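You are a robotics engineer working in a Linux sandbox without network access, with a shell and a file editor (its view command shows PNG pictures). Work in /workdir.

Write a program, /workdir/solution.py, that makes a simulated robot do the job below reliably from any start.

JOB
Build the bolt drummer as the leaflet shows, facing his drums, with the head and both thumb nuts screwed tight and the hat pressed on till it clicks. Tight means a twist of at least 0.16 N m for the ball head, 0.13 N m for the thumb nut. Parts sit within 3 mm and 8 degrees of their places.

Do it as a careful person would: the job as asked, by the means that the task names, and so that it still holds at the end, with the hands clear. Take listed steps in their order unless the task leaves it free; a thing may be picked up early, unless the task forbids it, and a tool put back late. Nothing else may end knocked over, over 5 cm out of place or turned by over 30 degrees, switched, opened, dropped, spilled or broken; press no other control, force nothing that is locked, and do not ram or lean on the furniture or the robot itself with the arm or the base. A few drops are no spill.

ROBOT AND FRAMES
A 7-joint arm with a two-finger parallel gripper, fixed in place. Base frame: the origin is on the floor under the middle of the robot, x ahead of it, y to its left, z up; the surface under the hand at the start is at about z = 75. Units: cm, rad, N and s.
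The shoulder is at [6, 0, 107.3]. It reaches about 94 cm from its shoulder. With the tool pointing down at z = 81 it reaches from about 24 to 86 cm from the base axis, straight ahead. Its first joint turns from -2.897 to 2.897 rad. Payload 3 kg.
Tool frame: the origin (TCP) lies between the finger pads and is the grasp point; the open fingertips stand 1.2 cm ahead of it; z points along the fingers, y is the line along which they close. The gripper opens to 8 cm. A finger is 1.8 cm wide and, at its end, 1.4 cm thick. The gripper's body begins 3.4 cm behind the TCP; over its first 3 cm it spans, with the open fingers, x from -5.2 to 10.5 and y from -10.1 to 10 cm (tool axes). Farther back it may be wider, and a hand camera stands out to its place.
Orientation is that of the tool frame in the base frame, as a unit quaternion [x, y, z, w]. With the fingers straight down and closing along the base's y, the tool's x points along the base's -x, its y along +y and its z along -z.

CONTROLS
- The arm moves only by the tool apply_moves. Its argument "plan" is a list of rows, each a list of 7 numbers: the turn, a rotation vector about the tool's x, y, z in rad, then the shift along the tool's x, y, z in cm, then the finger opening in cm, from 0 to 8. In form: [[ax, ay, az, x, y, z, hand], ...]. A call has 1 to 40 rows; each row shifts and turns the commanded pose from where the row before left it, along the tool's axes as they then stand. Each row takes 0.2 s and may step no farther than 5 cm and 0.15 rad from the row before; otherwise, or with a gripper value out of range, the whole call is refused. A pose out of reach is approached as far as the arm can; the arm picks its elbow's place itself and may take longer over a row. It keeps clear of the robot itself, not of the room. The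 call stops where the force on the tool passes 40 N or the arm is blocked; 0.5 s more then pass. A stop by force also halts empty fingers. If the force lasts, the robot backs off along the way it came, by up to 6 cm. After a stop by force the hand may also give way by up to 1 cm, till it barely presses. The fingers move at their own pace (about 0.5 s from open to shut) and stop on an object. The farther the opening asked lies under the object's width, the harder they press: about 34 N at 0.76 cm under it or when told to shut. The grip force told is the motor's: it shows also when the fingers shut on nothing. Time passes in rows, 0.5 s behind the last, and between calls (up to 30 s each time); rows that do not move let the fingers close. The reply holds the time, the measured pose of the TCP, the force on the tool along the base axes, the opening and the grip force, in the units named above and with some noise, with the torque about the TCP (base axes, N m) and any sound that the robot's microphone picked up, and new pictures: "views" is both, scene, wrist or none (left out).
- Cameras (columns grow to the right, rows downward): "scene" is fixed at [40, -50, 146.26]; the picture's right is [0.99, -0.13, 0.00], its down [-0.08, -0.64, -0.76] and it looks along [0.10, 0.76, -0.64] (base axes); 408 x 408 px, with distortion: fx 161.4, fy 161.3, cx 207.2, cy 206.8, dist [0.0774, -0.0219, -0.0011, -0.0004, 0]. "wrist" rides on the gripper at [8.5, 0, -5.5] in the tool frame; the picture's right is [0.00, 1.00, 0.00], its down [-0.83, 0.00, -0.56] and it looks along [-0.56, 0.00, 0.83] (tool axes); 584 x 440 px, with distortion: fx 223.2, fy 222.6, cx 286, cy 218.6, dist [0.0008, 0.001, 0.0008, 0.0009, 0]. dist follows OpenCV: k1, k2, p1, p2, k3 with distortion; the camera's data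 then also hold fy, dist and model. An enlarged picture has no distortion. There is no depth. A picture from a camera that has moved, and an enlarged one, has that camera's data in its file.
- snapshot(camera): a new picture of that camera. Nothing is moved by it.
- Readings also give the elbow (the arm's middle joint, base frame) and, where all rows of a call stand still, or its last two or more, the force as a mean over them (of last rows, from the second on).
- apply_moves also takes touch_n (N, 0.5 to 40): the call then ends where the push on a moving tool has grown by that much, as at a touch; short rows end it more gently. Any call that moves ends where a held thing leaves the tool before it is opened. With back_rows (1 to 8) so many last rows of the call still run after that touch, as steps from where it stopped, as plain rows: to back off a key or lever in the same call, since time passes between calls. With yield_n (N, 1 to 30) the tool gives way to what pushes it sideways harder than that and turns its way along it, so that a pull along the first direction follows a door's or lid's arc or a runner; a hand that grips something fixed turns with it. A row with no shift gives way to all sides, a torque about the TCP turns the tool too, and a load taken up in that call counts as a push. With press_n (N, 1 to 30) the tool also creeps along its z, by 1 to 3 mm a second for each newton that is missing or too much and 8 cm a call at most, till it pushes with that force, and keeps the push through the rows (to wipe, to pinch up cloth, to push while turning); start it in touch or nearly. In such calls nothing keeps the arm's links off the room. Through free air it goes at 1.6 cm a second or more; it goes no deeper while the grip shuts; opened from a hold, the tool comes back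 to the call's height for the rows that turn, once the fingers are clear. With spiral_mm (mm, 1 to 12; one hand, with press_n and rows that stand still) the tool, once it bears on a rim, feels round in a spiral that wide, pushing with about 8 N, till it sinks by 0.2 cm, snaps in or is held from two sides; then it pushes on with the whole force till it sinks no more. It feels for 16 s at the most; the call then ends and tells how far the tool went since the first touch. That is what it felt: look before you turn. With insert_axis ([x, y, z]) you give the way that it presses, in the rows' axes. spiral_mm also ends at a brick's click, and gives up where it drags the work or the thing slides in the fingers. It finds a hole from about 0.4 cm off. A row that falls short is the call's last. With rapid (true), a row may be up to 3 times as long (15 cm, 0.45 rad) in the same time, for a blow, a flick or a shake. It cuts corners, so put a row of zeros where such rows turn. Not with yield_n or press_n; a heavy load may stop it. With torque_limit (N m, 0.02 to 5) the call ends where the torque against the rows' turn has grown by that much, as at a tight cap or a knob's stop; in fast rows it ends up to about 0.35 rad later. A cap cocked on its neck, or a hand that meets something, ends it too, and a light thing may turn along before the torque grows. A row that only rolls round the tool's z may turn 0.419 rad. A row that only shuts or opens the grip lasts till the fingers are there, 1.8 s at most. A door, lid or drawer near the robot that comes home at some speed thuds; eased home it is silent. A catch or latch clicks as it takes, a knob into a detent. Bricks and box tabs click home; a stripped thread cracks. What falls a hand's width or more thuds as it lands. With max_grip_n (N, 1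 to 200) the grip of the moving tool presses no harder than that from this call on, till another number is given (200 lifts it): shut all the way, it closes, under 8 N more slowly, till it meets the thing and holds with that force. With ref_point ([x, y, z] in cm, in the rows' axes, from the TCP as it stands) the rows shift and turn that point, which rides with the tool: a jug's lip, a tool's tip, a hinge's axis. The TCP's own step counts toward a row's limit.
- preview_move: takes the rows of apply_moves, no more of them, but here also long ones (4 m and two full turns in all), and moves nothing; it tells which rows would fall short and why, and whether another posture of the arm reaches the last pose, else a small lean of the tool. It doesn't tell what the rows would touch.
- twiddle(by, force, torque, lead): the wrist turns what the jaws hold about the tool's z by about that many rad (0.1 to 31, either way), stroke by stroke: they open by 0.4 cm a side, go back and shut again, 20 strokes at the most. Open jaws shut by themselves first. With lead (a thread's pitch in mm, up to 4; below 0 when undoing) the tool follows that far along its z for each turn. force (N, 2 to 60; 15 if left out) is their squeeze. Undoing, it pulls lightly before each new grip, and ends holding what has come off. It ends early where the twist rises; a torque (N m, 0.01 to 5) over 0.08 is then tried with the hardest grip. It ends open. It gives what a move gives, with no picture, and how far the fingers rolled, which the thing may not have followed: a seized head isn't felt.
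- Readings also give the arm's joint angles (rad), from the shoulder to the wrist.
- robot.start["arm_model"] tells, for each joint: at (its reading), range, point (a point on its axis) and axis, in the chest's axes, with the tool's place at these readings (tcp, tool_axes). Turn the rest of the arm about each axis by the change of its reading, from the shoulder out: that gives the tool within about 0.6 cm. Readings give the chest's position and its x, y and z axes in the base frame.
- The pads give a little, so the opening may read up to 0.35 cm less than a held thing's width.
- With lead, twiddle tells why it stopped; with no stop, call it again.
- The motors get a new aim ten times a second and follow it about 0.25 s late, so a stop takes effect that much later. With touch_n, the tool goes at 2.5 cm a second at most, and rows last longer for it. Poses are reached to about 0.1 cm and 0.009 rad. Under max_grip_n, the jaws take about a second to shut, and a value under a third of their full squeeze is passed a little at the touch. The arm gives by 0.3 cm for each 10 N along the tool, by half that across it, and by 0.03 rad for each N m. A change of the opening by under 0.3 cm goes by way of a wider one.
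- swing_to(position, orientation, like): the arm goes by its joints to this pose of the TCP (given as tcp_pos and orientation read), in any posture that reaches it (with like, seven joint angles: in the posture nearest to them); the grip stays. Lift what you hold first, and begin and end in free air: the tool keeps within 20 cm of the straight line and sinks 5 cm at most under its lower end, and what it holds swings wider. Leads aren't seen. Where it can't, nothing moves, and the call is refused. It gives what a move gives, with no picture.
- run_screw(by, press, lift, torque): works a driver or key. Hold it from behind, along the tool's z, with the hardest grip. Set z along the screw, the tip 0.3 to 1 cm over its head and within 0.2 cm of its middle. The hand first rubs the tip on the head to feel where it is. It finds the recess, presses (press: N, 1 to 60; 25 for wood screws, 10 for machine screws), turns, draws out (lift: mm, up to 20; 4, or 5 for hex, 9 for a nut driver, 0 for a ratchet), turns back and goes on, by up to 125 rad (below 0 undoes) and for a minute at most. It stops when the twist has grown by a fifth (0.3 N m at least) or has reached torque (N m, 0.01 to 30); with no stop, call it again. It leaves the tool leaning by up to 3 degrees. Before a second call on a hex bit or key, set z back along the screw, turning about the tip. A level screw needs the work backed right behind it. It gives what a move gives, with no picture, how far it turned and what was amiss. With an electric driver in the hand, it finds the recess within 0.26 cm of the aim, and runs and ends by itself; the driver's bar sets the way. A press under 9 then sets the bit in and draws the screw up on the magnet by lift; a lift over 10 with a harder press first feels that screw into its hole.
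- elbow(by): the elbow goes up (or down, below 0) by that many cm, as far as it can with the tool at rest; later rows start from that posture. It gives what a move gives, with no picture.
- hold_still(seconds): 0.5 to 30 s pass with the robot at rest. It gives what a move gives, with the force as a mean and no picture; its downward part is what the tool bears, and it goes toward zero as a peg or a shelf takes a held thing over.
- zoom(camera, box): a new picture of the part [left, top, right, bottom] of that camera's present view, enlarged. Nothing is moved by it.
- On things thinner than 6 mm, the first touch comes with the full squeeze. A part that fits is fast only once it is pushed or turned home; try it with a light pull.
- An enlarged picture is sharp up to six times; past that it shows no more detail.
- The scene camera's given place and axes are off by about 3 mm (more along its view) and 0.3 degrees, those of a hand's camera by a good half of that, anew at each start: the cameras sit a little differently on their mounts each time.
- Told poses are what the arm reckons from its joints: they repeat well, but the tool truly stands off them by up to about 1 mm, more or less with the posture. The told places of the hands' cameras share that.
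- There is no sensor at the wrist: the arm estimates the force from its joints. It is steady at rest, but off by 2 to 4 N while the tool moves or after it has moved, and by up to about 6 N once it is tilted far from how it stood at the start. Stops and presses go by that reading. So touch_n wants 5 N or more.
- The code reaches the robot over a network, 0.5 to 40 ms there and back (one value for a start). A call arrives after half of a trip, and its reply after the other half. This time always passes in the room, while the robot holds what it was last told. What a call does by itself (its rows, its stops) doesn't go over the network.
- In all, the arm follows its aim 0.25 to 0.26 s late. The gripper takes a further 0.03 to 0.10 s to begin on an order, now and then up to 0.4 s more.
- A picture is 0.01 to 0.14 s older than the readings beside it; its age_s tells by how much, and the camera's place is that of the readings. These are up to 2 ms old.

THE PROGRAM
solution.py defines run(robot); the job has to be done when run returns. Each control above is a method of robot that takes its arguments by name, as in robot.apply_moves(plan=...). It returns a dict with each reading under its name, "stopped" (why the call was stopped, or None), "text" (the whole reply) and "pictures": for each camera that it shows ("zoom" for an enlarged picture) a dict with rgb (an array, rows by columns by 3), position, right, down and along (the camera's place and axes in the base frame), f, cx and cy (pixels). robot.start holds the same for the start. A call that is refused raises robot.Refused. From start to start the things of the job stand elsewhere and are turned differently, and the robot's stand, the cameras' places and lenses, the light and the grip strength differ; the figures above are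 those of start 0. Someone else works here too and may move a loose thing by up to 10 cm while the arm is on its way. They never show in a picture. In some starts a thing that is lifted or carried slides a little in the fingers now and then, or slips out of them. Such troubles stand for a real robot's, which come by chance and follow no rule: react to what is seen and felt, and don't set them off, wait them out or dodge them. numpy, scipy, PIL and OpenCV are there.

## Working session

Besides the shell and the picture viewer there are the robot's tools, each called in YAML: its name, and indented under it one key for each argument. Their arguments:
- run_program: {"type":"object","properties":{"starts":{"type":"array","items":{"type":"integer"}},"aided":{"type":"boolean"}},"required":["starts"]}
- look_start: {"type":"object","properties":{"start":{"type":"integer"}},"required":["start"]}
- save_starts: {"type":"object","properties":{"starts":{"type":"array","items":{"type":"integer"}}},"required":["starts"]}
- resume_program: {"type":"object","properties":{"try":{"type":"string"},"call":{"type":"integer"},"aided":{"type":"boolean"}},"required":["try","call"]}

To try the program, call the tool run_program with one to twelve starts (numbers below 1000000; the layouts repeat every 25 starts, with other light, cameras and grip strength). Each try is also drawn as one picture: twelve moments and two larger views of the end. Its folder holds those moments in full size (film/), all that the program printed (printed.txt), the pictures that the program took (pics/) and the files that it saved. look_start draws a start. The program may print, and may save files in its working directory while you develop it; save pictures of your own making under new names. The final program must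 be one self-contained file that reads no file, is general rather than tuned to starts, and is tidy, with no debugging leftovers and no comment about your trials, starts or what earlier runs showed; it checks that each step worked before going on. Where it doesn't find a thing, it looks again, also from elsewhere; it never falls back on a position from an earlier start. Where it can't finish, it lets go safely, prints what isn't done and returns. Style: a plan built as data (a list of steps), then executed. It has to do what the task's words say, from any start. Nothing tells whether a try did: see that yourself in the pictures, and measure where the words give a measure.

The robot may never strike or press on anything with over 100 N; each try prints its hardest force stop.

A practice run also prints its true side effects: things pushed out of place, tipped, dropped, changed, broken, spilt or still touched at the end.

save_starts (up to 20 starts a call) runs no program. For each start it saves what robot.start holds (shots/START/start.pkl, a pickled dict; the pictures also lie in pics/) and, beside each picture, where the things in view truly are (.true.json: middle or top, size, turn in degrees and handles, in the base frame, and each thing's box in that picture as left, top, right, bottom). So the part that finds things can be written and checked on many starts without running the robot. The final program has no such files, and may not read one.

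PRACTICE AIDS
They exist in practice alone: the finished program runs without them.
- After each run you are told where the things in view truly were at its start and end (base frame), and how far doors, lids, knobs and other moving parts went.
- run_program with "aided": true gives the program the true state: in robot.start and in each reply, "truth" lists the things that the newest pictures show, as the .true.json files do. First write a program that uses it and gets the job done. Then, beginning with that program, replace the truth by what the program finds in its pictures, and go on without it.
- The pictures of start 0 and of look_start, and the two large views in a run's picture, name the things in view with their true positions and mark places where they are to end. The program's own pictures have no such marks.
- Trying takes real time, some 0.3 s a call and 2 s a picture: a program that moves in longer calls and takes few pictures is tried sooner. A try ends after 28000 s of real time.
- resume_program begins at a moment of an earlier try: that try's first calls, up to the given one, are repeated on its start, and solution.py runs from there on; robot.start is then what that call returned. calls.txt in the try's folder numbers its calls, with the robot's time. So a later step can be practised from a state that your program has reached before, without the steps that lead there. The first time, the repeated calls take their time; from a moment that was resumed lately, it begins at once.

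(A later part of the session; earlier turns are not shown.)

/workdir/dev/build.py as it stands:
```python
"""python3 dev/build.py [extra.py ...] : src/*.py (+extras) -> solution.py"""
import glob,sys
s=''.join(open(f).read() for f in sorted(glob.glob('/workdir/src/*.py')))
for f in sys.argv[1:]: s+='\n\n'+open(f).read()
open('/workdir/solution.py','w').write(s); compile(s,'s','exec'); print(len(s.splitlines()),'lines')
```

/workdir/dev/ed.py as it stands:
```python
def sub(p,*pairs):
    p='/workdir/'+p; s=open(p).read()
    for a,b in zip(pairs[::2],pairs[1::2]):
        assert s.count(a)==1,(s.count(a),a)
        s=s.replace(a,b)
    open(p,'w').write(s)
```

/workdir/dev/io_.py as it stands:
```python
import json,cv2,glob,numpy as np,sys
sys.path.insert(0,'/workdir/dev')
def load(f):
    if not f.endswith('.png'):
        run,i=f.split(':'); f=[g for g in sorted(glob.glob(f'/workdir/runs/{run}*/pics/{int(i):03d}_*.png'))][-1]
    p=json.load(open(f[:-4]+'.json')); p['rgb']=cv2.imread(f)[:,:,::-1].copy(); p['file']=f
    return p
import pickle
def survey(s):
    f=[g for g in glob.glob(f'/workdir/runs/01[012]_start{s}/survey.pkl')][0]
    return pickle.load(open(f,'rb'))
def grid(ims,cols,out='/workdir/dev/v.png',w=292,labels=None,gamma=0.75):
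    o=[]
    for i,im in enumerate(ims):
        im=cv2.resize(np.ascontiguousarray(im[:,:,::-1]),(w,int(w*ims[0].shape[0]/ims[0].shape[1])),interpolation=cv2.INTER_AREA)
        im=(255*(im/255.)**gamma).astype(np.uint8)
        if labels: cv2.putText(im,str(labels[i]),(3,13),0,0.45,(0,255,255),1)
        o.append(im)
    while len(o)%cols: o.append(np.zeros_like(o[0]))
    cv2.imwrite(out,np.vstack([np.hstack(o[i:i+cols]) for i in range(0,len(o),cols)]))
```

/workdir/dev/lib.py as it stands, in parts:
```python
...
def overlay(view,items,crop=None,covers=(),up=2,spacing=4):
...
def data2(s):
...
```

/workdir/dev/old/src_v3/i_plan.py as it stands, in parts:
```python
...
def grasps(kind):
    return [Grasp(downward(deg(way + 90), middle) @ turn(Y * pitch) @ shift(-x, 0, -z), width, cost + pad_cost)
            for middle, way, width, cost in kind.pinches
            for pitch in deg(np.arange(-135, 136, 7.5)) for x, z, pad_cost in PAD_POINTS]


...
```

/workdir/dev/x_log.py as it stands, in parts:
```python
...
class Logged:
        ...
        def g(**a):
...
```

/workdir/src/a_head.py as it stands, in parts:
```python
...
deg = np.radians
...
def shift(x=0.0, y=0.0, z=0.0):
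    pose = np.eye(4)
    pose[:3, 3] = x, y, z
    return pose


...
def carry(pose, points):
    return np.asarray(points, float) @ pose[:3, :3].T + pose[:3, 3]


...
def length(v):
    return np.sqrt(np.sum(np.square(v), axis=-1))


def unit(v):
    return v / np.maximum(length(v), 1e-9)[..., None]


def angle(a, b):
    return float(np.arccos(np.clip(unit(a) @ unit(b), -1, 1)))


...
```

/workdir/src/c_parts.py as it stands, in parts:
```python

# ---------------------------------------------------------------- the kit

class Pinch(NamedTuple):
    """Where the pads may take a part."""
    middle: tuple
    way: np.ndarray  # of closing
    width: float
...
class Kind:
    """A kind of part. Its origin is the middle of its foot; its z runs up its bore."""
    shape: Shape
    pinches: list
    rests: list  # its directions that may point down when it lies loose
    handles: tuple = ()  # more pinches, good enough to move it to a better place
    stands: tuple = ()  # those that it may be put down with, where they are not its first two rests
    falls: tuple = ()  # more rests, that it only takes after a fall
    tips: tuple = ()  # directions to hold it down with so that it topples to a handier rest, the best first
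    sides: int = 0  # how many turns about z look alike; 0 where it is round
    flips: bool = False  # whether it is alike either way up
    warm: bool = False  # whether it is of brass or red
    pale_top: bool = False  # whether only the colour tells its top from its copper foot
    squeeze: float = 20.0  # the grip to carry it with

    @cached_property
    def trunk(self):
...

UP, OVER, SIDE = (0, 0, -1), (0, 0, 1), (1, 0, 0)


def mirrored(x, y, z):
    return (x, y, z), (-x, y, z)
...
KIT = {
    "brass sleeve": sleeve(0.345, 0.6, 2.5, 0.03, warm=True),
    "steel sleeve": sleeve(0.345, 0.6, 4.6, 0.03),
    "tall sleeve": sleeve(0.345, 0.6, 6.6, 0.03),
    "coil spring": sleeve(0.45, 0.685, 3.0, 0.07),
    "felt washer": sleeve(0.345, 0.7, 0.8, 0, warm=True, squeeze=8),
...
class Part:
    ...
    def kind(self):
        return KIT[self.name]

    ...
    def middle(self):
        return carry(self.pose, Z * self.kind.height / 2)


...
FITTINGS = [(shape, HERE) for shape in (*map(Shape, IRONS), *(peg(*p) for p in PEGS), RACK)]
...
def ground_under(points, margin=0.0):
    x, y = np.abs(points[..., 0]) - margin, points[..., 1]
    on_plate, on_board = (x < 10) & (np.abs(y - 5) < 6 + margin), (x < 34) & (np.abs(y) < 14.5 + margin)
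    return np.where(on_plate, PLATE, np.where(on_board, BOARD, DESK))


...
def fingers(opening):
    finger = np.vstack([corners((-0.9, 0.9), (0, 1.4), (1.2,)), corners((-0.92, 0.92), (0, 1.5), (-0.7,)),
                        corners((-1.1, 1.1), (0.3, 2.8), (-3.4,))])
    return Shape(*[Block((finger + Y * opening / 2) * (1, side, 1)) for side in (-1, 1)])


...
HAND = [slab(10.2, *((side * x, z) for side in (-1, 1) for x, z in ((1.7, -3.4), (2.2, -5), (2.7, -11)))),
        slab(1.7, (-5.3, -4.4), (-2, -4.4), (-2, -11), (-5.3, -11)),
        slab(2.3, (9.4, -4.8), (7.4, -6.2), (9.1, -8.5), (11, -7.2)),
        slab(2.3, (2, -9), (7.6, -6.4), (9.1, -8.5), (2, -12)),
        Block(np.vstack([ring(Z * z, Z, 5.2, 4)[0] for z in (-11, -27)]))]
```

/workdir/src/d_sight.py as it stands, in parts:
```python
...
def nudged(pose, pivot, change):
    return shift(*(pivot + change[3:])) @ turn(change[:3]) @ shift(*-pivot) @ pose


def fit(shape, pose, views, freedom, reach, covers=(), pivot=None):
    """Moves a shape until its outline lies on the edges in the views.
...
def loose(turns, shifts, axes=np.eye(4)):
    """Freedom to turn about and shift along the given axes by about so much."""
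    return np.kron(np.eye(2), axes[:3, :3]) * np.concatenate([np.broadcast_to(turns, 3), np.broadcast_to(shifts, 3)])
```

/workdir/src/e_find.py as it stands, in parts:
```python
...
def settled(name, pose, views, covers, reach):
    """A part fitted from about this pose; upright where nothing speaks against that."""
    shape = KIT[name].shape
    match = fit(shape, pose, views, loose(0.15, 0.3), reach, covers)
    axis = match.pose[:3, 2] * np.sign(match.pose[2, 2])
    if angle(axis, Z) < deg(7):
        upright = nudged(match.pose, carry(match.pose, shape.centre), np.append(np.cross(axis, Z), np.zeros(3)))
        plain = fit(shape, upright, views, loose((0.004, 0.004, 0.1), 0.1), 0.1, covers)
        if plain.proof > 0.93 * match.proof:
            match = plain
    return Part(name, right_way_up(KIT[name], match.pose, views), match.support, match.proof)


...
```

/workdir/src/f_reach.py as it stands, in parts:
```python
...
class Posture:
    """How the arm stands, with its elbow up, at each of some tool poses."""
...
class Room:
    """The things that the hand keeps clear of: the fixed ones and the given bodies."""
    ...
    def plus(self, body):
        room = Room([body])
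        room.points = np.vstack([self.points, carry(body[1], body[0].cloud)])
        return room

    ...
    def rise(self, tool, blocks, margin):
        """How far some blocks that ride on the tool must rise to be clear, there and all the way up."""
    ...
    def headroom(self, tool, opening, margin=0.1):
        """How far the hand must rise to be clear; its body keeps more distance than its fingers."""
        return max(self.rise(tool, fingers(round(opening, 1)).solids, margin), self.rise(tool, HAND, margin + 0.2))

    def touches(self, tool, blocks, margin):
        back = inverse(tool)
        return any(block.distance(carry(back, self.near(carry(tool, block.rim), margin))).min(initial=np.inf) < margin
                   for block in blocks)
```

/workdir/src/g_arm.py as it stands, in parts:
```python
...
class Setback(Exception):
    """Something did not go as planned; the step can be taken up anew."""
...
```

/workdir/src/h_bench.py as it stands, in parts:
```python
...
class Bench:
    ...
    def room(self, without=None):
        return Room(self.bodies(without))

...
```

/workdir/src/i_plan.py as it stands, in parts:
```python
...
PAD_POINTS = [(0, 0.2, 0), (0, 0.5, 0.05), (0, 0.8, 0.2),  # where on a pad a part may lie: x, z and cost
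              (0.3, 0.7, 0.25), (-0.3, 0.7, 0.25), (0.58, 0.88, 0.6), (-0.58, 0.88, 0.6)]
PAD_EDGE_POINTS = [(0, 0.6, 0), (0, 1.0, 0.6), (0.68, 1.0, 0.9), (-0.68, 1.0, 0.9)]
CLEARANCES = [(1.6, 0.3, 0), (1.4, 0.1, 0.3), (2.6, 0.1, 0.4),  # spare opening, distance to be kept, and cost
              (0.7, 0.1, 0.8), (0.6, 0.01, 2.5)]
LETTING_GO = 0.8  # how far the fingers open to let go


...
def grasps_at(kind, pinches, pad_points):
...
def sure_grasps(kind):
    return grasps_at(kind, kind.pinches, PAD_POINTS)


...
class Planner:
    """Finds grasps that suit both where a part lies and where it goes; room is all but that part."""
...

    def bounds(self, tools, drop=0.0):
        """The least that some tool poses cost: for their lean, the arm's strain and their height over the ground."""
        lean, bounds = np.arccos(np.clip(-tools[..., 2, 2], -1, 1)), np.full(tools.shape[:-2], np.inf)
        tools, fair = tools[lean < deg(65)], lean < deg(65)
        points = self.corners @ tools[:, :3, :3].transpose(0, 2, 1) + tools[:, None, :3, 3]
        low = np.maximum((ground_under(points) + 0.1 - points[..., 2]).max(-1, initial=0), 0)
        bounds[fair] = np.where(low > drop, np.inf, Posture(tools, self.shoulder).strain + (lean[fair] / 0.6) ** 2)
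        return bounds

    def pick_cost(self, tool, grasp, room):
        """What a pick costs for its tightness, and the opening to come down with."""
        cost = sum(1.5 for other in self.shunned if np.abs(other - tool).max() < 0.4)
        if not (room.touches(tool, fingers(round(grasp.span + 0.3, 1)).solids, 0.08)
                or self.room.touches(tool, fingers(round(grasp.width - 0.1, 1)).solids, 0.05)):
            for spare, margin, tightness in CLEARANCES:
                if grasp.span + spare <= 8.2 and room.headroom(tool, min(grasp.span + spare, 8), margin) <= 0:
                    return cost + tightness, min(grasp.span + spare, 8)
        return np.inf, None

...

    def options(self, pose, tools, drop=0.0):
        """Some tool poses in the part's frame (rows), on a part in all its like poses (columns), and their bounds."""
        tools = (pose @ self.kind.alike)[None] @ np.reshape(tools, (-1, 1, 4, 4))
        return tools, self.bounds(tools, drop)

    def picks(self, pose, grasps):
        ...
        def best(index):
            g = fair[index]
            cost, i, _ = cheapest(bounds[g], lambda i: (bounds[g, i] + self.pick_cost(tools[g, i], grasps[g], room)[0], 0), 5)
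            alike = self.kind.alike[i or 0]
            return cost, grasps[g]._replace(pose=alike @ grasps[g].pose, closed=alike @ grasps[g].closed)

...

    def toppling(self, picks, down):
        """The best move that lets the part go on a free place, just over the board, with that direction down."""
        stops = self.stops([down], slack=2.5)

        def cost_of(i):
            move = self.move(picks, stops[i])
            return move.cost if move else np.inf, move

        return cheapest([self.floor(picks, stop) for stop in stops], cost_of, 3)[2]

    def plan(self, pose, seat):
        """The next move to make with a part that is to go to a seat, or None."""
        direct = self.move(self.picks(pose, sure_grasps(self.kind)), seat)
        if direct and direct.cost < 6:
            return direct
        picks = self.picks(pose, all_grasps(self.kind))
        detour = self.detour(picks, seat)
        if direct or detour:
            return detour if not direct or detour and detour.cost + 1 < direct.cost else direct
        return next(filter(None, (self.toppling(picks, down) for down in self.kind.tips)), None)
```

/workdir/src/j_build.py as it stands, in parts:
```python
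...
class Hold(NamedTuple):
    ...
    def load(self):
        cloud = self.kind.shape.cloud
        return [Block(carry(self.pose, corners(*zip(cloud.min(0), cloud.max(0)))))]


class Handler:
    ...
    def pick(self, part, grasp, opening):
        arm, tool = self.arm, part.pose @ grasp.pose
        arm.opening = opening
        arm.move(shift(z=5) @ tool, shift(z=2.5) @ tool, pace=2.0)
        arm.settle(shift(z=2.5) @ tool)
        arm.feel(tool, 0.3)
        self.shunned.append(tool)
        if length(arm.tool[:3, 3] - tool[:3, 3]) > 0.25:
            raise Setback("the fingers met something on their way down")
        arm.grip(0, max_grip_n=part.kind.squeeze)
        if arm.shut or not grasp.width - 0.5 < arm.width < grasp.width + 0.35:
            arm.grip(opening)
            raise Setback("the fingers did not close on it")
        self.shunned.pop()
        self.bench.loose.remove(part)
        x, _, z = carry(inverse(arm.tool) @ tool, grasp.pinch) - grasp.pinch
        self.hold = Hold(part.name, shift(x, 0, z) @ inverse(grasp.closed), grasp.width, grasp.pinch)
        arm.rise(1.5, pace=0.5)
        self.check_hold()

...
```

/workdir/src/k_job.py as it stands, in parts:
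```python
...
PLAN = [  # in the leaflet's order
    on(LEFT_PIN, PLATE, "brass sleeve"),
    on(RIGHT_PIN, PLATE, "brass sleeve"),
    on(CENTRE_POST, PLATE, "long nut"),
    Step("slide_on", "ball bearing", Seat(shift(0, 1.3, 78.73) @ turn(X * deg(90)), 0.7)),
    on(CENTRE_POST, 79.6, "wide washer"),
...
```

```bash
cd /workdir; export OMP_NUM_THREADS=1 OPENBLAS_NUM_THREADS=1; cp -r src dev/old/src_v6; python3 - <<'E'
import sys; sys.path.insert(0,'dev')
from ed import sub
sub('src/i_plan.py','''              (0.3, 0.7, 0.25), (-0.3, 0.7, 0.25), (0.58, 0.88, 0.6), (-0.58, 0.88, 0.6)]''',
'''              (0.3, 0.7, 0.25), (-0.3, 0.7, 0.25), (0.58, 0.88, 0.6), (-0.58, 0.88, 0.6)]
PAD_TIP_POINTS = [(0, 1.05, 1.5), (0.7, 1.02, 2), (-0.7, 1.02, 2)]  # for thin parts that lie flat''',
'''LETTING_GO = 0.8  # how far the fingers open to let go''','''LETTING_GO = 0.8  # how far the fingers open to let go
GRAZE = 0.3  # how much lower than is clear of the ground the fingertips may be sent for a pick''',
'''    return grasps_at(kind, kind.pinches, PAD_POINTS)''','''    return grasps_at(kind, kind.pinches, PAD_POINTS + PAD_TIP_POINTS * (kind.height < 0.5))''',
'''    def bounds(self, tools, drop=0.0):
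        """The least that some tool poses cost: for their lean, the arm's strain and their height over the ground."""
        lean, bounds = np.arccos(np.clip(-tools[..., 2, 2], -1, 1)), np.full(tools.shape[:-2], np.inf)
        tools, fair = tools[lean < deg(65)], lean < deg(65)
        points = self.corners @ tools[:, :3, :3].transpose(0, 2, 1) + tools[:, None, :3, 3]
        low = np.maximum((ground_under(points) + 0.1 - points[..., 2]).max(-1, initial=0), 0)
        bounds[fair] = np.where(low > drop, np.inf, Posture(tools, self.shoulder).strain + (lean[fair] / 0.6) ** 2)
        return bounds
''','''    def lowness(self, tools):
        """How far some tool poses must rise to be clear of the ground."""
        points = self.corners @ tools[:, :3, :3].transpose(0, 2, 1) + tools[:, None, :3, 3]
        return (ground_under(points) + 0.1 - points[..., 2]).max(-1, initial=0)

    def bounds(self, tools, drop=GRAZE):
        """The least that some tool poses cost: for their lean, the arm's strain and their height over the ground."""
        lean, bounds = np.arccos(np.clip(-tools[..., 2, 2], -1, 1)), np.full(tools.shape[:-2], np.inf)
        tools, fair = tools[lean < deg(65)], lean < deg(65)
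        costs = Posture(tools, self.shoulder).strain + (lean[fair] / 0.6) ** 2
        bounds[fair] = np.where(self.lowness(tools) > drop, np.inf, costs)
        return bounds
''',
'''        cost = sum(1.5 for other in self.shunned if np.abs(other - tool).max() < 0.4)
''','''        cost = sum(1.5 for other in self.shunned if np.abs(other - tool).max() < 0.4)
        if (low := self.lowness(tool[None])[0]) > 0:
            cost, tool = cost + 2 + 3 * low, shift(z=low + 0.01) @ tool
''',
'''    def options(self, pose, tools, drop=0.0):''','''    def options(self, pose, tools, drop=GRAZE):''')
sub('src/c_parts.py','''    tips: tuple = ()  # directions to hold it down with so that it topples to a handier rest, the best first''',
'''    tips: tuple = (UP, (1, 0, -1.2), SIDE)  # those to let it go with so that it topples to a handier rest, the best first''',
'''UP, OVER, SIDE = (0, 0, -1), (0, 0, 1), (1, 0, 0)


''','',
'''# ---------------------------------------------------------------- the kit

''','''# ---------------------------------------------------------------- the kit

UP, OVER, SIDE = (0, 0, -1), (0, 0, 1), (1, 0, 0)  # a part's direction that points down


''')
sub('src/j_build.py','''tool[:3, 3]) > 0.25:
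            raise Setback("the fingers met''','''tool[:3, 3]) > 0.3:
            raise Setback("the fingers met''')
E
(timeout 500 python3 dev/tfall.py 1 wide_washer small_cymbal large_cymbal felt_washer coil_spring brass_sleeve tall_sleeve ball_bearing > /tmp/t1.txt 2>&1 &); timeout 500 python3 dev/tfall.py 1 copper_drum six-sided_drum thumb_nut long_nut steel_sleeve arm_nut > /tmp/t2.txt 2>&1; sleep 15; cat /tmp/t1.txt /tmp/t2.txt
```

```text
wide washer    (0, 0, -1) direct c4 w3.0 t2 | direct c5 w3.0 t1 | direct c5 w3.0 t1 | direct c4 w3.0 t1
small cymbal   (0, 0, -1) direct c4 w3.4 t0 | direct c5 w3.4 t0 | direct c5 w3.4 t0 | direct c4 w3.4 t1
small cymbal   (0, 0, 1) NONE t0 | NONE t0 | NONE t0 | tip[1,-0,-0.2] c10 w3.4 t0
large cymbal   (0, 0, -1) direct c4 w4.8 t0 | direct c4 w4.8 t0 | direct c5 w4.8 t0 | direct c5 w4.8 t0
large cymbal   (0, 0, 1) NONE t1 | NONE t1 | NONE t1 | NONE t0
felt washer    (0, 0, -1) direct c1 w1.4 t1 | direct c1 w1.4 t1 | direct c0 w1.4 t0 | direct c1 w1.4 t4
felt washer    (1, 0, 0) direct c5 w1.4 t0 | direct c5 w1.4 t0 | det[1,-0,-0] c6 w1.4 t3 | direct c5 w1.4 t1
coil spring    (0, 0, -1) direct c0 w1.4 t0 | direct c0 w1.4 t0 | direct c0 w1.4 t0 | direct c0 w1.4 t0
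coil spring    (1, 0, 0) direct c5 w1.4 t0 | direct c5 w1.4 t0 | det[1,-0,-0] c8 w3.0 t5 | direct c4 w1.4 t0
brass sleeve   (0, 0, -1) direct c0 w1.2 t0 | direct c0 w1.2 t0 | direct c0 w1.2 t0 | direct c0 w1.2 t0
brass sleeve   (1, 0, 0) direct c5 w1.2 t0 | direct c5 w1.2 t0 | direct c5 w1.2 t0 | direct c5 w1.2 t0
tall sleeve    (0, 0, -1) direct c0 w1.2 t0 | direct c0 w1.2 t0 | direct c0 w1.2 t0 | direct c0 w1.2 t0
tall sleeve    (1, 0, 0) direct c5 w1.2 t0 | direct c5 w1.2 t0 | direct c5 w1.2 t0 | direct c5 w1.2 t0
ball bearing   (0, 0, -1) det[1,-0,0.1] c4 w4.0 t3 | det[1,-0,0.1] c4 w4.0 t4 | det[1,-0,0.1] c4 w4.0 t3 | det[1,-0,0.1] c4 w4.0 t2
ball bearing   (1, 0, 0) direct c0 w4.0 t0 | direct c0 w4.0 t0 | direct c0 w4.0 t0 | direct c0 w4.0 t0
copper drum    (0, 0, -1) direct c0 w2.8 t0 | direct c0 w2.8 t0 | direct c0 w2.8 t0 | direct c0 w2.8 t0
copper drum    (1, 0, 0) direct c4 w2.8 t0 | direct c5 w2.8 t0 | det[1,-0,-0] c5 w2.8 t3 | direct c6 w2.8 t0
copper drum    (0, 0, 1) tip[1,-0,-0] c7 w2.8 t1 | tip[1,-0,-0] c7 w2.8 t1 | tip[1,-0,-0] c7 w2.8 t1 | det[1,-0,-0] c13 w2.8 t1
six-sided drum (0, 0, -1) direct c0 w2.7 t0 | direct c0 w2.7 t0 | direct c1 w2.7 t0 | direct c0 w2.7 t0
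six-sided drum (1, 0, 0) NONE t16 | tip[0.6,-0,-0.8] c4 w3.1 t3 | tip[0.6,-0,-0.8] c3 w3.1 t3 | tip[-0,-0,-1] c5 w3.1 t4
six-sided drum (0, 0, 1) tip[1,-0,-0] c6 w3.1 t1 | tip[1,-0,-0] c6 w3.1 t1 | tip[1,-0,-0] c5 w3.1 t1 | tip[1,-0,-0] c6 w3.1 t1
thumb nut      (0, 0, -1) direct c1 w1.8 t0 | direct c0 w1.8 t0 | direct c1 w1.8 t0 | direct c0 w1.8 t1
thumb nut      (1, 0, 0) direct c8 w1.8 t4 | direct c7 w1.8 t7 | direct c7 w1.8 t8 | direct c7 w1.8 t3
long nut       (0, 0, -1) direct c1 w1.7 t0 | direct c1 w1.7 t0 | direct c1 w1.7 t0 | direct c1 w1.7 t0
long nut       (1, 0, 0) direct c6 w2.0 t1 | direct c5 w2.0 t1 | direct c6 w2.0 t4 | direct c7 w2.0 t4
steel sleeve   (0, 0, -1) direct c0 w1.2 t0 | direct c0 w1.2 t0 | direct c0 w1.2 t0 | direct c0 w1.2 t0
steel sleeve   (1, 0, 0) direct c5 w1.2 t0 | direct c5 w1.2 t0 | direct c5 w1.2 t1 | direct c5 w1.2 t0
arm nut        (0, 1.05, -1) det[-0,0.7,-0.7] c3 w5.5 t1 | direct c3 w5.5 t0 | direct c2 w5.5 t0 | direct c5 w5.5 t0
arm nut        (0, 0.11, -1) direct c0 w1.7 t0 | direct c0 w1.7 t0 | direct c3 w5.5 t1 | direct c0 w1.7 t0
arm nut        (0, 0.5, -1) direct c2 w5.5 t0 | det[-0,0.7,-0.7] c10 w0.4 t2 | direct c1 w5.5 t0 | direct c6 w5.5 t0
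arm nut        (0, -0.5, 1) tip[-0,-0.9,-0.5] c7 w0.4 t1 | tip[-0,-0.9,-0.5] c4 w5.5 t1 | tip[-0,-0.9,-0.5] c4 w5.5 t1 | tip[-0,-0.9,-0.5] c6 w0.4 t1
arm nut        (0, 0, 1) tip[-0,0.9,-0.3] c12 w0.4 t0 | tip[-0,-0.9,-0.5] c8 w5.5 t1 | tip[-0,0.9,-0.3] c9 w0.4 t1 | tip[-0,-0.9,-0.5] c8 w5.5 t1
arm nut        (0, 1, 0) det[-0,0.7,-0.7] c6 w5.5 t1 | det[-0,0.7,-0.7] c5 w5.5 t2 | det[-0,0.7,-0.7] c4 w5.5 t1 | det[-0,0.7,-0.7] c4 w5.5 t2
arm nut        (0.72, 0.41, 0.56) tip[-0,0.9,-0.3] c6 w0.4 t2 | tip[-0,0.9,-0.3] c5 w0.4 t2 | tip[-0,0.9,-0.3] c5 w0.4 t2 | tip[-0,0.9,-0.3] c5 w0.4 t2
arm nut        (0.5, 1, 0) det[-0,0.7,-0.7] c7 w0.4 t3 | det[-0,0.7,-0.7] c7 w0.4 t3 | tip[-0,0.9,-0.3] c4 w0.4 t17 | det[-0,0.7,-0.7] c7 w0.4 t3
```

```bash
cd /workdir; export OMP_NUM_THREADS=1 OPENBLAS_NUM_THREADS=1; python3 - <<'E'
import sys; sys.path.insert(0,'dev')
from ed import sub
sub('src/i_plan.py','''    def toppling(self, picks, down):
        """The best move that lets the part go on a free place, just over the board, with that direction down."""
        stops = self.stops([down], slack=2.5)''','''    def toppling(self, picks, down, slack):
        """The best move that lets the part go on a free place, just over the board, with that direction down."""
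        stops = self.stops([down], slack)''',
'''        return next(filter(None, (self.toppling(picks, down) for down in self.kind.tips)), None)''',
'''        return next(filter(None, (self.toppling(picks, down, slack) for slack in (2.5, 5) for down in self.kind.tips)), None)''')
E
(timeout 560 python3 dev/tplan.py 0 1 2 3 4 5 6 7 8 9 10 11 > /tmp/t1.txt 2>&1;  python3 dev/tfall.py 1 small_cymbal large_cymbal >> /tmp/t1.txt 2>&1 ) & timeout 560 python3 dev/tplan.py 12 13 14 15 16 17 18 19 20 21 22 23 24 > /tmp/t2.txt 2>&1; wait; cat /tmp/t1.txt /tmp/t2.txt
```

```text
0 ball bearing   DETOUR cost 4.8 g 0.60 w 4.00 | lean 45 sp 38.8 b 1.02 sw 0.2 r 0.1 | lean 38c sp 35.8 b 0.71 sw 1.2 r -2.8 h 0.0 t 6
1 leg nut        direct cost 5.5 g 0.05 w 1.90 | lean 20 sp 64.4 b 1.17 sw 0.0 r -0.0 | lean 23c sp 55.2 b 0.27 sw 0.2 r -0.3 h 2.3 t 0
1 arm nut        DETOUR cost 3.2 g 0.50 w 5.55 | lean 7 sp 53.8 b 0.67 sw 0.1 r -0.4 | lean 6 sp 50.8 b 0.50 sw 0.2 r -1.3 h 0.0 t 2
1 ball head      direct cost 1.3 g 0.25 w 2.50 | lean 15c sp 55.5 b 0.38 sw 0.5 r 1.2 | lean 15c sp 48.6 b 0.61 sw 0.4 r -1.7 h 0.0 t 7
2 arm nut        DETOUR cost 4.9 g 2.40 w 0.39 | lean 13 sp 67.7 b 1.18 sw 0.0 r 0.2 | lean 13 sp 60.0 b 0.70 sw 0.4 r -1.1 h 0.0 t 3
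2 ball head      DETOUR cost 9.0 g 1.10 w 2.50 | lean 23 sp 71.4 b 0.65 sw 0.0 r -3.1 | lean 23 sp 53.9 b 0.63 sw 0.7 r 1.0 h 0.0 t 5
3 leg nut        DETOUR cost 6.1 g 2.40 w 0.46 | lean 31 sp 69.8 b 0.53 sw 0.5 r 0.7 | lean 32c sp 55.4 b 0.88 sw 0.7 r -2.6 h 0.0 t 2
4 brass sleeve   direct cost 5.8 g 0.60 w 1.20 | lean 43 sp 45.5 b 1.12 sw 0.2 r -0.1 | lean 45c sp 47.1 b 0.61 sw 1.8 r -2.6 h 1.9 t 0
4 ball bearing   DETOUR cost 3.9 g 0.60 w 4.00 | lean 45 sp 45.9 b 1.06 sw 0.7 r -0.3 | lean 38c sp 61.5 b 1.21 sw 0.6 r -2.5 h 0.0 t 6
4 leg nut        DETOUR cost 2.7 g 0.20 w 1.90 | lean 6 sp 63.7 b 0.77 sw 0.1 r 1.5 | lean 7 sp 46.6 b 0.54 sw 0.1 r 0.3 h 0.0 t 2
4 arm nut        DETOUR cost 5.7 g 2.40 w 0.39 | lean 18 sp 52.3 b 0.78 sw 0.3 r -2.2 | lean 17 sp 44.2 b 0.53 sw 0.6 r -2.5 h 0.0 t 3
5 brass sleeve   direct cost 4.4 g 0.60 w 1.20 | lean 45 sp 42.0 b 1.08 sw 0.2 r -0.1 | lean 45c sp 52.3 b 0.88 sw 1.2 r -2.4 h 0.3 t 0
5 long nut       DETOUR cost 6.9 g 0.70 w 1.96 | lean 2 sp 57.2 b 0.60 sw 0.1 r -0.2 | lean 0 sp 58.0 b 0.63 sw 0.0 r -2.1 h 0.0 t 6
5 leg nut        direct cost 5.3 g 0.25 w 1.90 | lean 1 sp 47.6 b 0.44 sw 0.0 r -0.6 | lean 38 sp 52.5 b 0.25 sw 1.7 r 1.1 h 1.1 t 0
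5 arm nut        DETOUR cost 3.4 g 0.50 w 5.55 | lean 3 sp 50.4 b 0.43 sw 0.1 r 0.3 | lean 6 sp 57.0 b 0.60 sw 0.2 r -1.6 h 0.0 t 1
6 leg nut        DETOUR cost 2.3 g 0.60 w 3.36 | lean 1 sp 67.5 b 0.92 sw 0.0 r -1.0 | lean 1 sp 54.0 b 0.58 sw 0.0 r -1.8 h 0.1 t 1
8 leg nut        DETOUR cost 2.9 g 0.60 w 3.36 | lean 15 sp 63.4 b 1.08 sw 0.1 r -1.0 | lean 7 sp 46.1 b 0.54 sw 0.2 r 0.6 h 0.0 t 3
9 leg nut        DETOUR cost 5.0 g 2.40 w 0.46 | lean 18c sp 67.5 b 0.57 sw 0.1 r -0.9 | lean 28c sp 49.9 b 0.82 sw 0.6 r 1.2 h 0.0 t 1
9 arm nut        DETOUR cost 5.2 g 2.40 w 0.39 | lean 14 sp 43.8 b 0.58 sw 0.3 r -0.3 | lean 13 sp 56.6 b 0.75 sw 0.3 r -0.6 h 0.0 t 2
10 arm nut        DETOUR cost 3.5 g 0.50 w 5.55 | lean 7 sp 47.4 b 0.55 sw 0.1 r -0.5 | lean 6 sp 47.3 b 0.45 sw 0.2 r -1.2 h 0.0 t 1
11 leg nut        DETOUR cost 4.1 g 1.50 w 0.46 | lean 10c sp 68.7 b 0.78 sw 0.1 r -0.5 | lean 19c sp 50.7 b 0.65 sw 0.5 r 1.4 h 0.0 t 1
small cymbal   (0, 0, -1) direct c4 w3.4 t2 | direct c5 w3.4 t0 | direct c5 w3.4 t1 | direct c4 w3.4 t0
small cymbal   (0, 0, 1) tip[1,-0,-0.2] c8 w3.4 t1 | tip[1,-0,-0.2] c7 w3.4 t1 | tip[1,-0,-0.2] c7 w3.4 t1 | tip[1,-0,-0.2] c7 w3.4 t0
large cymbal   (0, 0, -1) direct c5 w4.8 t0 | direct c5 w4.8 t0 | direct c4 w4.8 t1 | direct c5 w4.8 t0
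large cymbal   (0, 0, 1) tip[1,-0,-0.2] c7 w4.8 t1 | tip[1,-0,-0.2] c7 w4.8 t1 | tip[1,-0,-0.2] c8 w4.8 t1 | tip[1,-0,-0.2] c7 w4.8 t1
12 leg nut        DETOUR cost 4.3 g 1.50 w 0.46 | lean 12 sp 62.2 b 0.50 sw 0.0 r -3.0 | lean 18 sp 50.2 b 0.52 sw 0.7 r 1.1 h 0.0 t 3
13 long nut       DETOUR cost 11.9 g 1.90 w 3.00 | lean 15 sp 63.8 b 0.82 sw 0.4 r -1.2 | lean 15 sp 49.6 b 0.70 sw 0.3 r -0.6 h 0.0 t 31
13 leg nut        direct cost 5.3 g 0.60 w 1.90 | lean 7c sp 54.8 b 0.43 sw 0.0 r -0.0 | lean 30 sp 59.5 b 0.24 sw 0.0 r -3.1 h 1.7 t 0
15 thumb nut      NONE [ 27.4 -16.8  75.5] [ 0.22 -0.02  0.98] 32.0
16 brass sleeve   direct cost 4.9 g 0.60 w 1.20 | lean 43 sp 51.2 b 1.23 sw 0.0 r -0.0 | lean 45c sp 51.8 b 0.60 sw 1.6 r -2.4 h 2.1 t 0
17 leg nut        DETOUR cost 3.9 g 1.50 w 0.46 | lean 14 sp 67.2 b 0.63 sw 0.1 r -0.7 | lean 15 sp 51.8 b 0.71 sw 0.3 r 1.2 h 0.0 t 2
18 long nut       DETOUR cost 19.6 g 2.63 w 1.96 | lean 30c sp 71.7 b 0.55 sw 0.3 r 0.4 | lean 60 sp 60.6 b 1.25 sw 1.1 r 0.7 h 0.0 t 3
18 leg nut        DETOUR cost 3.5 g 0.60 w 3.36 | lean 16 sp 70.2 b 0.83 sw 0.3 r -2.2 | lean 23 sp 57.9 b 0.81 sw 0.6 r 1.0 h 0.0 t 1
19 leg nut        DETOUR cost 5.0 g 2.40 w 0.46 | lean 21 sp 58.5 b 0.75 sw 0.5 r -1.2 | lean 15 sp 53.2 b 0.83 sw 0.1 r -1.3 h 0.0 t 4
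20 long nut       direct cost 4.6 g 0.60 w 1.70 | lean 30 sp 70.8 b 0.46 sw 0.1 r -3.3 | lean 30 sp 68.2 b 1.38 sw 0.4 r -0.6 h 1.1 t 0
22 leg nut        DETOUR cost 3.6 g 1.50 w 3.36 | lean 6 sp 65.2 b 0.98 sw 0.0 r -0.2 | lean 7 sp 49.2 b 0.54 sw 0.2 r 1.1 h 0.0 t 2
23 leg nut        DETOUR cost 6.4 g 1.20 w 3.36 | lean 39 sp 68.6 b 0.87 sw 0.9 r -1.3 | lean 46 sp 58.0 b 1.10 sw 0.9 r 0.7 h 0.0 t 5
24 leg nut        DETOUR cost 4.3 g 1.50 w 0.46 | lean 15 sp 69.6 b 0.71 sw 0.0 r -1.5 | lean 14 sp 43.6 b 0.60 sw 0.3 r 1.3 h 0.0 t 1
24 arm nut        DETOUR cost 6.0 g 2.40 w 0.39 | lean 17 sp 33.5 b 0.47 sw 0.4 r 0.9 | lean 22 sp 53.3 b 0.94 sw 0.2 r 1.2 h 0.0 t 3
```

```bash
cd /workdir; export OMP_NUM_THREADS=1 OPENBLAS_NUM_THREADS=1; cat > /tmp/w3.py <<'E'
exec(open('/workdir/dev/lib.py').read())
import time
def lean(T): return round(np.degrees(angle(T[:3,2],-Z)))
def desc(T,sh):
    P=Posture(T,sh); return f"lean {lean(T)}{'c' if T[2,0]<-.1 else ''} sp {P.span:.1f} b {P.bend:.2f} sw {P.swivel:.1f} r {P.roll:.1f}"
s=15; sh=pickle.load(open(f'/workdir/dev/sh{s}.pkl','rb')); print(sh)
P=[Part(n,p) for n,p in pickle.load(open(f'/workdir/dev/parts{s}.pkl','rb'))]
print([(p.name,p.middle.round(1)) for p in P if length(p.middle-(27.4,-16.8,75.5))<9])
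built=[Part(st.name,st.seat.pose) for st in PLAN[:-2]]
for st in PLAN[-2:]:
  for pose in (shift(27.4,-16.8,75),[p.pose for p in P if p.name=='thumb nut' and p.middle[0]>20][0]):
    pl=Planner(KIT['thumb nut'],Room([p.body for p in built]),sh); t=time.time(); m=pl.plan(pose,st.seat)
    print(m and (m.cost,m.seat is st.seat,desc(pose@m.grasp.pose,sh)),time.time()-t)
d=data2(15); ims=[]
for a,b,vs in d['tiles']:
    if a[0]<27.4<=a[1] and b[0]<-16.8<=b[1]:
        ims+=[overlay(v,[(KIT['thumb nut'].shape,pose)],crop=3,up=4) for v in vs]
grid(ims,2)
E
python3 /tmp/w3.py
```

```text
[  3.207 -51.538 107.221]
[('thumb nut', array([ 27.4, -16.8,  75.5]))]
(np.float64(0.9942992740191761), True, 'lean 15 sp 39.7 b 0.56 sw 0.0 r -0.0') 1.3064100742340088
None 31.09410285949707
(np.float64(0.9942992740191761), True, 'lean 15 sp 39.7 b 0.56 sw 0.0 r -0.0') 1.2289626598358154
None 30.66340661048889
```

View /workdir/dev/v.png

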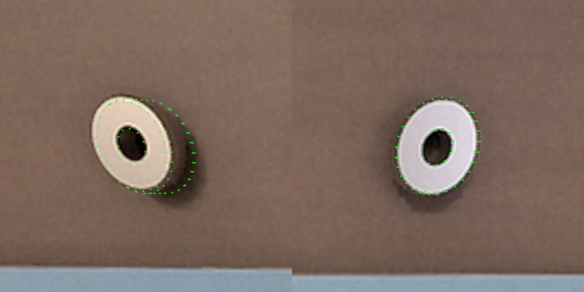

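```bash
cd /workdir; export OMP_NUM_THREADS=1 OPENBLAS_NUM_THREADS=1; cat > /tmp/w3.py <<'E'
exec(open('/workdir/dev/lib.py').read())
s=15; sh=pickle.load(open(f'/workdir/dev/sh{s}.pkl','rb')); print(sh)
P=[Part(n,p) for n,p in pickle.load(open(f'/workdir/dev/parts{s}.pkl','rb'))]
built=[Part(st.name,st.seat.pose) for st in PLAN[:-2]]; st=PLAN[-1]
pose=[p.pose for p in P if p.name=='thumb nut' and p.middle[0]>20][0]; print(pose)
pl=Planner(KIT['thumb nut'],Room([p.body for p in built]),sh)
pk=pl.picks(pose,sure_grasps(pl.kind)); print(len(pk.grasps),pk.bounds.min())
for i in np.argsort(pk.bounds)[:3]:
    print(pk.best(i)[0]); g=pk.grasps[i]; room=pl.room.plus((pl.kind.shape,pose))
    tools,b=pl.options(pose,[g.pose])
    for j in np.argsort(b[0])[:3]:
        t=tools[0,j]; print(b[0,j],t[:3,3],room.touches(t,fingers(2.1).solids,.08),pl.room.touches(t,fingers(1.7).solids,.05),room.headroom(t,3.4,.3),room.rise(t,fingers(3.4).solids,.1),room.rise(t,HAND,.3))
print(np.abs(KIT['thumb nut'].shape.cloud).max(0))
E
python3 /tmp/w3.py
```

```text
[  3.207 -51.538 107.221]
[[  0.976   0.002   0.219  27.253]
 [  0.003   1.     -0.02  -16.836]
 [ -0.219   0.021   0.975  74.931]
 [  0.      0.      0.      1.   ]]
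68 0.4184331836466991
inf
0.2184331836466991 [ 27.475 -16.687  76.394] False False 1.3496010623317858 0.5496010623317886 0.0
0.3751058070790338 [ 27.433 -16.72   76.402] False False 1.1961282110285083 0.9961282110285055 0.0
0.648679768238914 [ 27.778 -16.865  76.322] False False 0.9946497907018426 0.7946497907018397 0.0
inf
0.2275743021172762 [ 27.581 -16.762  76.389] False False 0.8501861857721877 0.6501861857721849 0.0
0.2562475426125875 [ 27.554 -16.766  76.395] False False 0.7634315518029808 0.563431551802978 0.0
0.33258589144369455 [ 27.53  -16.776  76.4  ] False False 1.2374609169103223 1.0374609169103195 0.0
inf
0.2900944183132529 [ 27.358 -16.65   76.386] False False 1.3032827614675568 1.103282761467554 0.0
0.5739352426582454 [ 27.31  -16.713  76.396] False False 1.1316636029247746 0.9316636029247718 0.0
3.123460262357551 [ 27.28  -16.787  76.401] False False 0.9499126583316553 0.7499126583316524 0.0
[0.89  0.881 1.1  ]
```

```bash
cd /workdir; export OMP_NUM_THREADS=1 OPENBLAS_NUM_THREADS=1; cat > /tmp/w4.py <<'E'
exec(open('/workdir/dev/lib.py').read())
for s in range(25):
    d=data2(s); P=pickle.load(open(f'/workdir/dev/parts{s}.pkl','rb'))
    for name,pose in P:
        kind=KIT[name]; m=carry(pose,Z*kind.height/2); axis=pose[:3,2]*np.sign(pose[2,2])
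        if deg(2)<angle(axis,Z)<deg(22) and kind.sides!=1:
          for a,b,vs in d['tiles']:
            if a[0]<m[0]<=a[1] and b[0]<m[1]<=b[1]:
                match=fit(kind.shape,pose,vs,loose(.15,.3),.2,FITTINGS); axis=match.pose[:3,2]*np.sign(match.pose[2,2])
                up=nudged(match.pose,carry(match.pose,kind.shape.centre),np.append(unit(np.cross(axis,Z))*angle(axis,Z),np.zeros(3)))
                r=[fit(kind.shape,up,vs,loose((.004,.004,.1),.1),reach,FITTINGS).proof/match.proof for reach in (.1,.25)]
                tt=[t[2] for t in d['truth'] if t[0]==name and length(t[1]-m)<1.2]
                print(s,name,m.round(1),round(np.degrees(angle(axis,Z))),tt,np.round(r,2))
E
python3 /tmp/w4.py
```

```text
0 felt washer [-7.5 -7.  76.8] 6 [0] [0.91 0.92]
0 six-sided drum [-34.4  -4.   76. ] 19 [21] [0.   0.14]
2 felt washer [-7.5 -6.9 76.8] 5 [0] [0.88 0.88]
3 six-sided drum [ -6.  -15.2  76.1] 18 [18] [0.35 0.45]
3 felt washer [-7.5 -7.  76.8] 5 [0] [0.9 0.9]
3 thumb nut [  3.2 -15.4  75.8] 12 [] [0.8 0.8]
3 ball head [-12.5  19.1  76.3] 3 [0] [0.97 0.95]
8 thumb nut [-32.3  -5.   76.1] 9 [] [0.85 0.88]
10 thumb nut [-19.1 -17.7  75.6] 14 [] [0.94 0.94]
11 thumb nut [ -9.9 -14.2  76.2] 9 [] [0.99 0.99]
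12 thumb nut [-24.9   4.4  76.2] 4 [] [0.89 0.89]
13 felt washer [-7.5 -6.9 76.7] 5 [0] [0.91 0.91]
14 hat [-13.7   4.5  76.2] 4 [] [0.87 0.87]
15 copper drum [ 14.7 -18.8  75.7] 6 [0] [0.67 0.67]
15 thumb nut [ 27.4 -16.8  75.5] 14 [] [0.7  1.01]
16 copper drum [-12.6 -15.   76.3] 19 [25] [0.53 0.55]
16 felt washer [-7.5 -6.9 76.8] 7 [0] [0.88 0.88]
17 six-sided drum [-34.7  -4.9  75.9] 16 [17] [0.24 0.38]
17 thumb nut [ 10.5 -13.7  76.1] 9 [] [0.93 0.94]
18 felt washer [-7.5 -6.9 76.8] 7 [0] [0.86 0.86]
19 six-sided drum [-35.3  -1.   75.9] 8 [13] [0.6 0.6]
21 brass sleeve [15.9 -1.2 76.9] 5 [0] [0.8  0.91]
22 copper drum [ -4.7 -15.4  76.1] 9 [20] [0.61 0.62]
```

```bash
cd /workdir; export OMP_NUM_THREADS=1 OPENBLAS_NUM_THREADS=1; python3 - <<'E'
import sys; sys.path.insert(0,'dev')
from ed import sub
sub('src/e_find.py','''    if angle(axis, Z) < deg(7):''','''    if angle(axis, Z) < deg(16):''','''loose((0.004, 0.004, 0.1), 0.1), 0.1, covers)
        if plain.proof > 0.93 * match.proof:''','''loose((0.004, 0.004, 0.1), 0.1), 0.25, covers)
        if plain.proof > 0.8 * match.proof:''','upright where nothing speaks against that','upright where little speaks against that')
E
(python3 dev/tfind.py 16 8 9 2 > /tmp/f1.txt 2>&1 &) ; python3 dev/tfind.py 18 15 22 19 > /tmp/f2.txt 2>&1; sleep 8; cat /tmp/f1.txt /tmp/f2.txt | cut -c1-150; python3 dev/build.py dev/x_log.py dev/x_trace.py; python3 -m pyflakes solution.py 2>&1 | head
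```

```text
== start 16 time 61.5 spots 35 parts 20 truth 19
ok  copper drum     [-12.6 -15.   76.3] tilt 14/25 sup 0.60 proof 15.3 None
BAD thumb nut       [ 15.6 -18.3  75.6] tilt 0/0 sup 0.57 proof 14.1 ('ball head', 0.04)
== start 8 time 40.0 spots 23 parts 18 truth 16
BAD hat             [  5.9 -17.9  75.6] tilt 0/0 sup 0.75 proof 32.8 ('wide washer', 0.51)
ok  six-sided drum  [-22.3 -16.9  75.7] tilt 0/0 sup 0.65 proof 21.2 ('copper drum', 0.85)
BAD thumb nut       [ 3.  -3.7 76.1] tilt 0/0 sup 0.55 proof 14.3 ('hat', 0.09)
BAD thumb nut       [-32.3  -4.9  76.1] tilt 0/0 sup 0.53 proof 13.1 ('hat', 0.2)
MISS brass sleeve [-18.2 -16.4  75.4] 90
== start 9 time 47.6 spots 28 parts 20 truth 16
BAD hat             [  9.6 -13.5  76.1] tilt 0/0 sup 0.69 proof 27.4 ('wide washer', 0.48)
BAD thumb nut       [-15.6  -2.4  76.1] tilt 0/0 sup 0.56 proof 14.5 ('hat', 0.17)
BAD thumb nut       [-24.4  -2.5  76.2] tilt 0/0 sup 0.49 proof 12.2 ('hat', 0.14)
BAD ball head       [-15.    7.4  77. ] tilt 0/0 sup 0.51 proof 11.4 ('hat', 0.13)
== start 2 time 39.1 spots 25 parts 20 truth 18
ok  hat             [ 18.  -11.1  76.1] tilt 0/0 sup 0.61 proof 25.2 ('wide washer', 0.64)
ok  six-sided drum  [-18.8 -11.6  76.4] tilt 0/0 sup 0.59 proof 21.1 ('copper drum', 0.67)
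BAD thumb nut       [-19.9 -17.2  75.5] tilt 0/0 sup 0.56 proof 14.3 None
BAD thumb nut       [ 13.1 -17.7  75.6] tilt 0/0 sup 0.55 proof 13.9 None
ok  ball head       [-9.7 16.4 76.4] tilt 3/79 sup 0.23 proof 1.1 ('thumb nut', 0.16)
== start 18 time 53.6 spots 32 parts 20 truth 17
BAD hat             [ 5.7 -8.2 76.2] tilt 0/0 sup 0.62 proof 25.7 ('wide washer', 0.64)
BAD thumb nut       [ 11.4 -17.5  75.6] tilt 0/0 sup 0.57 proof 14.5 None
BAD thumb nut       [-17.7 -13.1  76.2] tilt 0/0 sup 0.53 proof 13.5 ('copper drum', 0.1)
== start 15 time 46.4 spots 32 parts 20 truth 17
BAD hat             [ 10.6 -11.8  76.1] tilt 0/0 sup 0.56 proof 20.6 ('wide washer', 0.54)
ok  copper drum     [ 14.7 -18.8  75.7] tilt 6/0 sup 0.66 proof 14.3 ('six-sided drum', 0.38)
BAD thumb nut       [ 27.5 -16.9  75.5] tilt 0/0 sup 0.53 proof 12.9 None
BAD thumb nut       [-32.7  -3.8  76.2] tilt 0/0 sup 0.45 proof 10.6 ('hat', 0.21)
ok  ball head       [-11.3  18.9  76.4] tilt 0/0 sup 0.37 proof 6.2 ('hat', 0.26)
== start 22 time 37.6 spots 22 parts 20 truth 17
BAD hat             [15.   3.  76.1] tilt 0/0 sup 0.63 proof 24.3 ('wide washer', 0.5)
BAD thumb nut       [ 17.1 -11.6  76.1] tilt 0/0 sup 0.57 proof 13.9 ('hat', 0.01)
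BAD thumb nut       [24.   5.8 76.2] tilt 0/0 sup 0.52 proof 12.9 ('ball head', 0.06)
ok  copper drum     [ -4.7 -15.4  76.1] tilt 0/20 sup 0.43 proof 10.2 ('six-sided drum', 1.32)
== start 19 time 50.8 spots 32 parts 20 truth 18
BAD hat             [  3.4 -17.5  75.6] tilt 0/0 sup 0.71 proof 30.4 ('wide washer', 0.54)
BAD thumb nut       [ 26.7 -14.2  76.1] tilt 0/0 sup 0.60 proof 15.5 ('hat', 0.08)
ok  six-sided drum  [-35.3  -1.   76. ] tilt 6/13 sup 0.53 proof 4.2 ('hat', 0.87)
2224 lines
python3.13: No module named pyflakes
```

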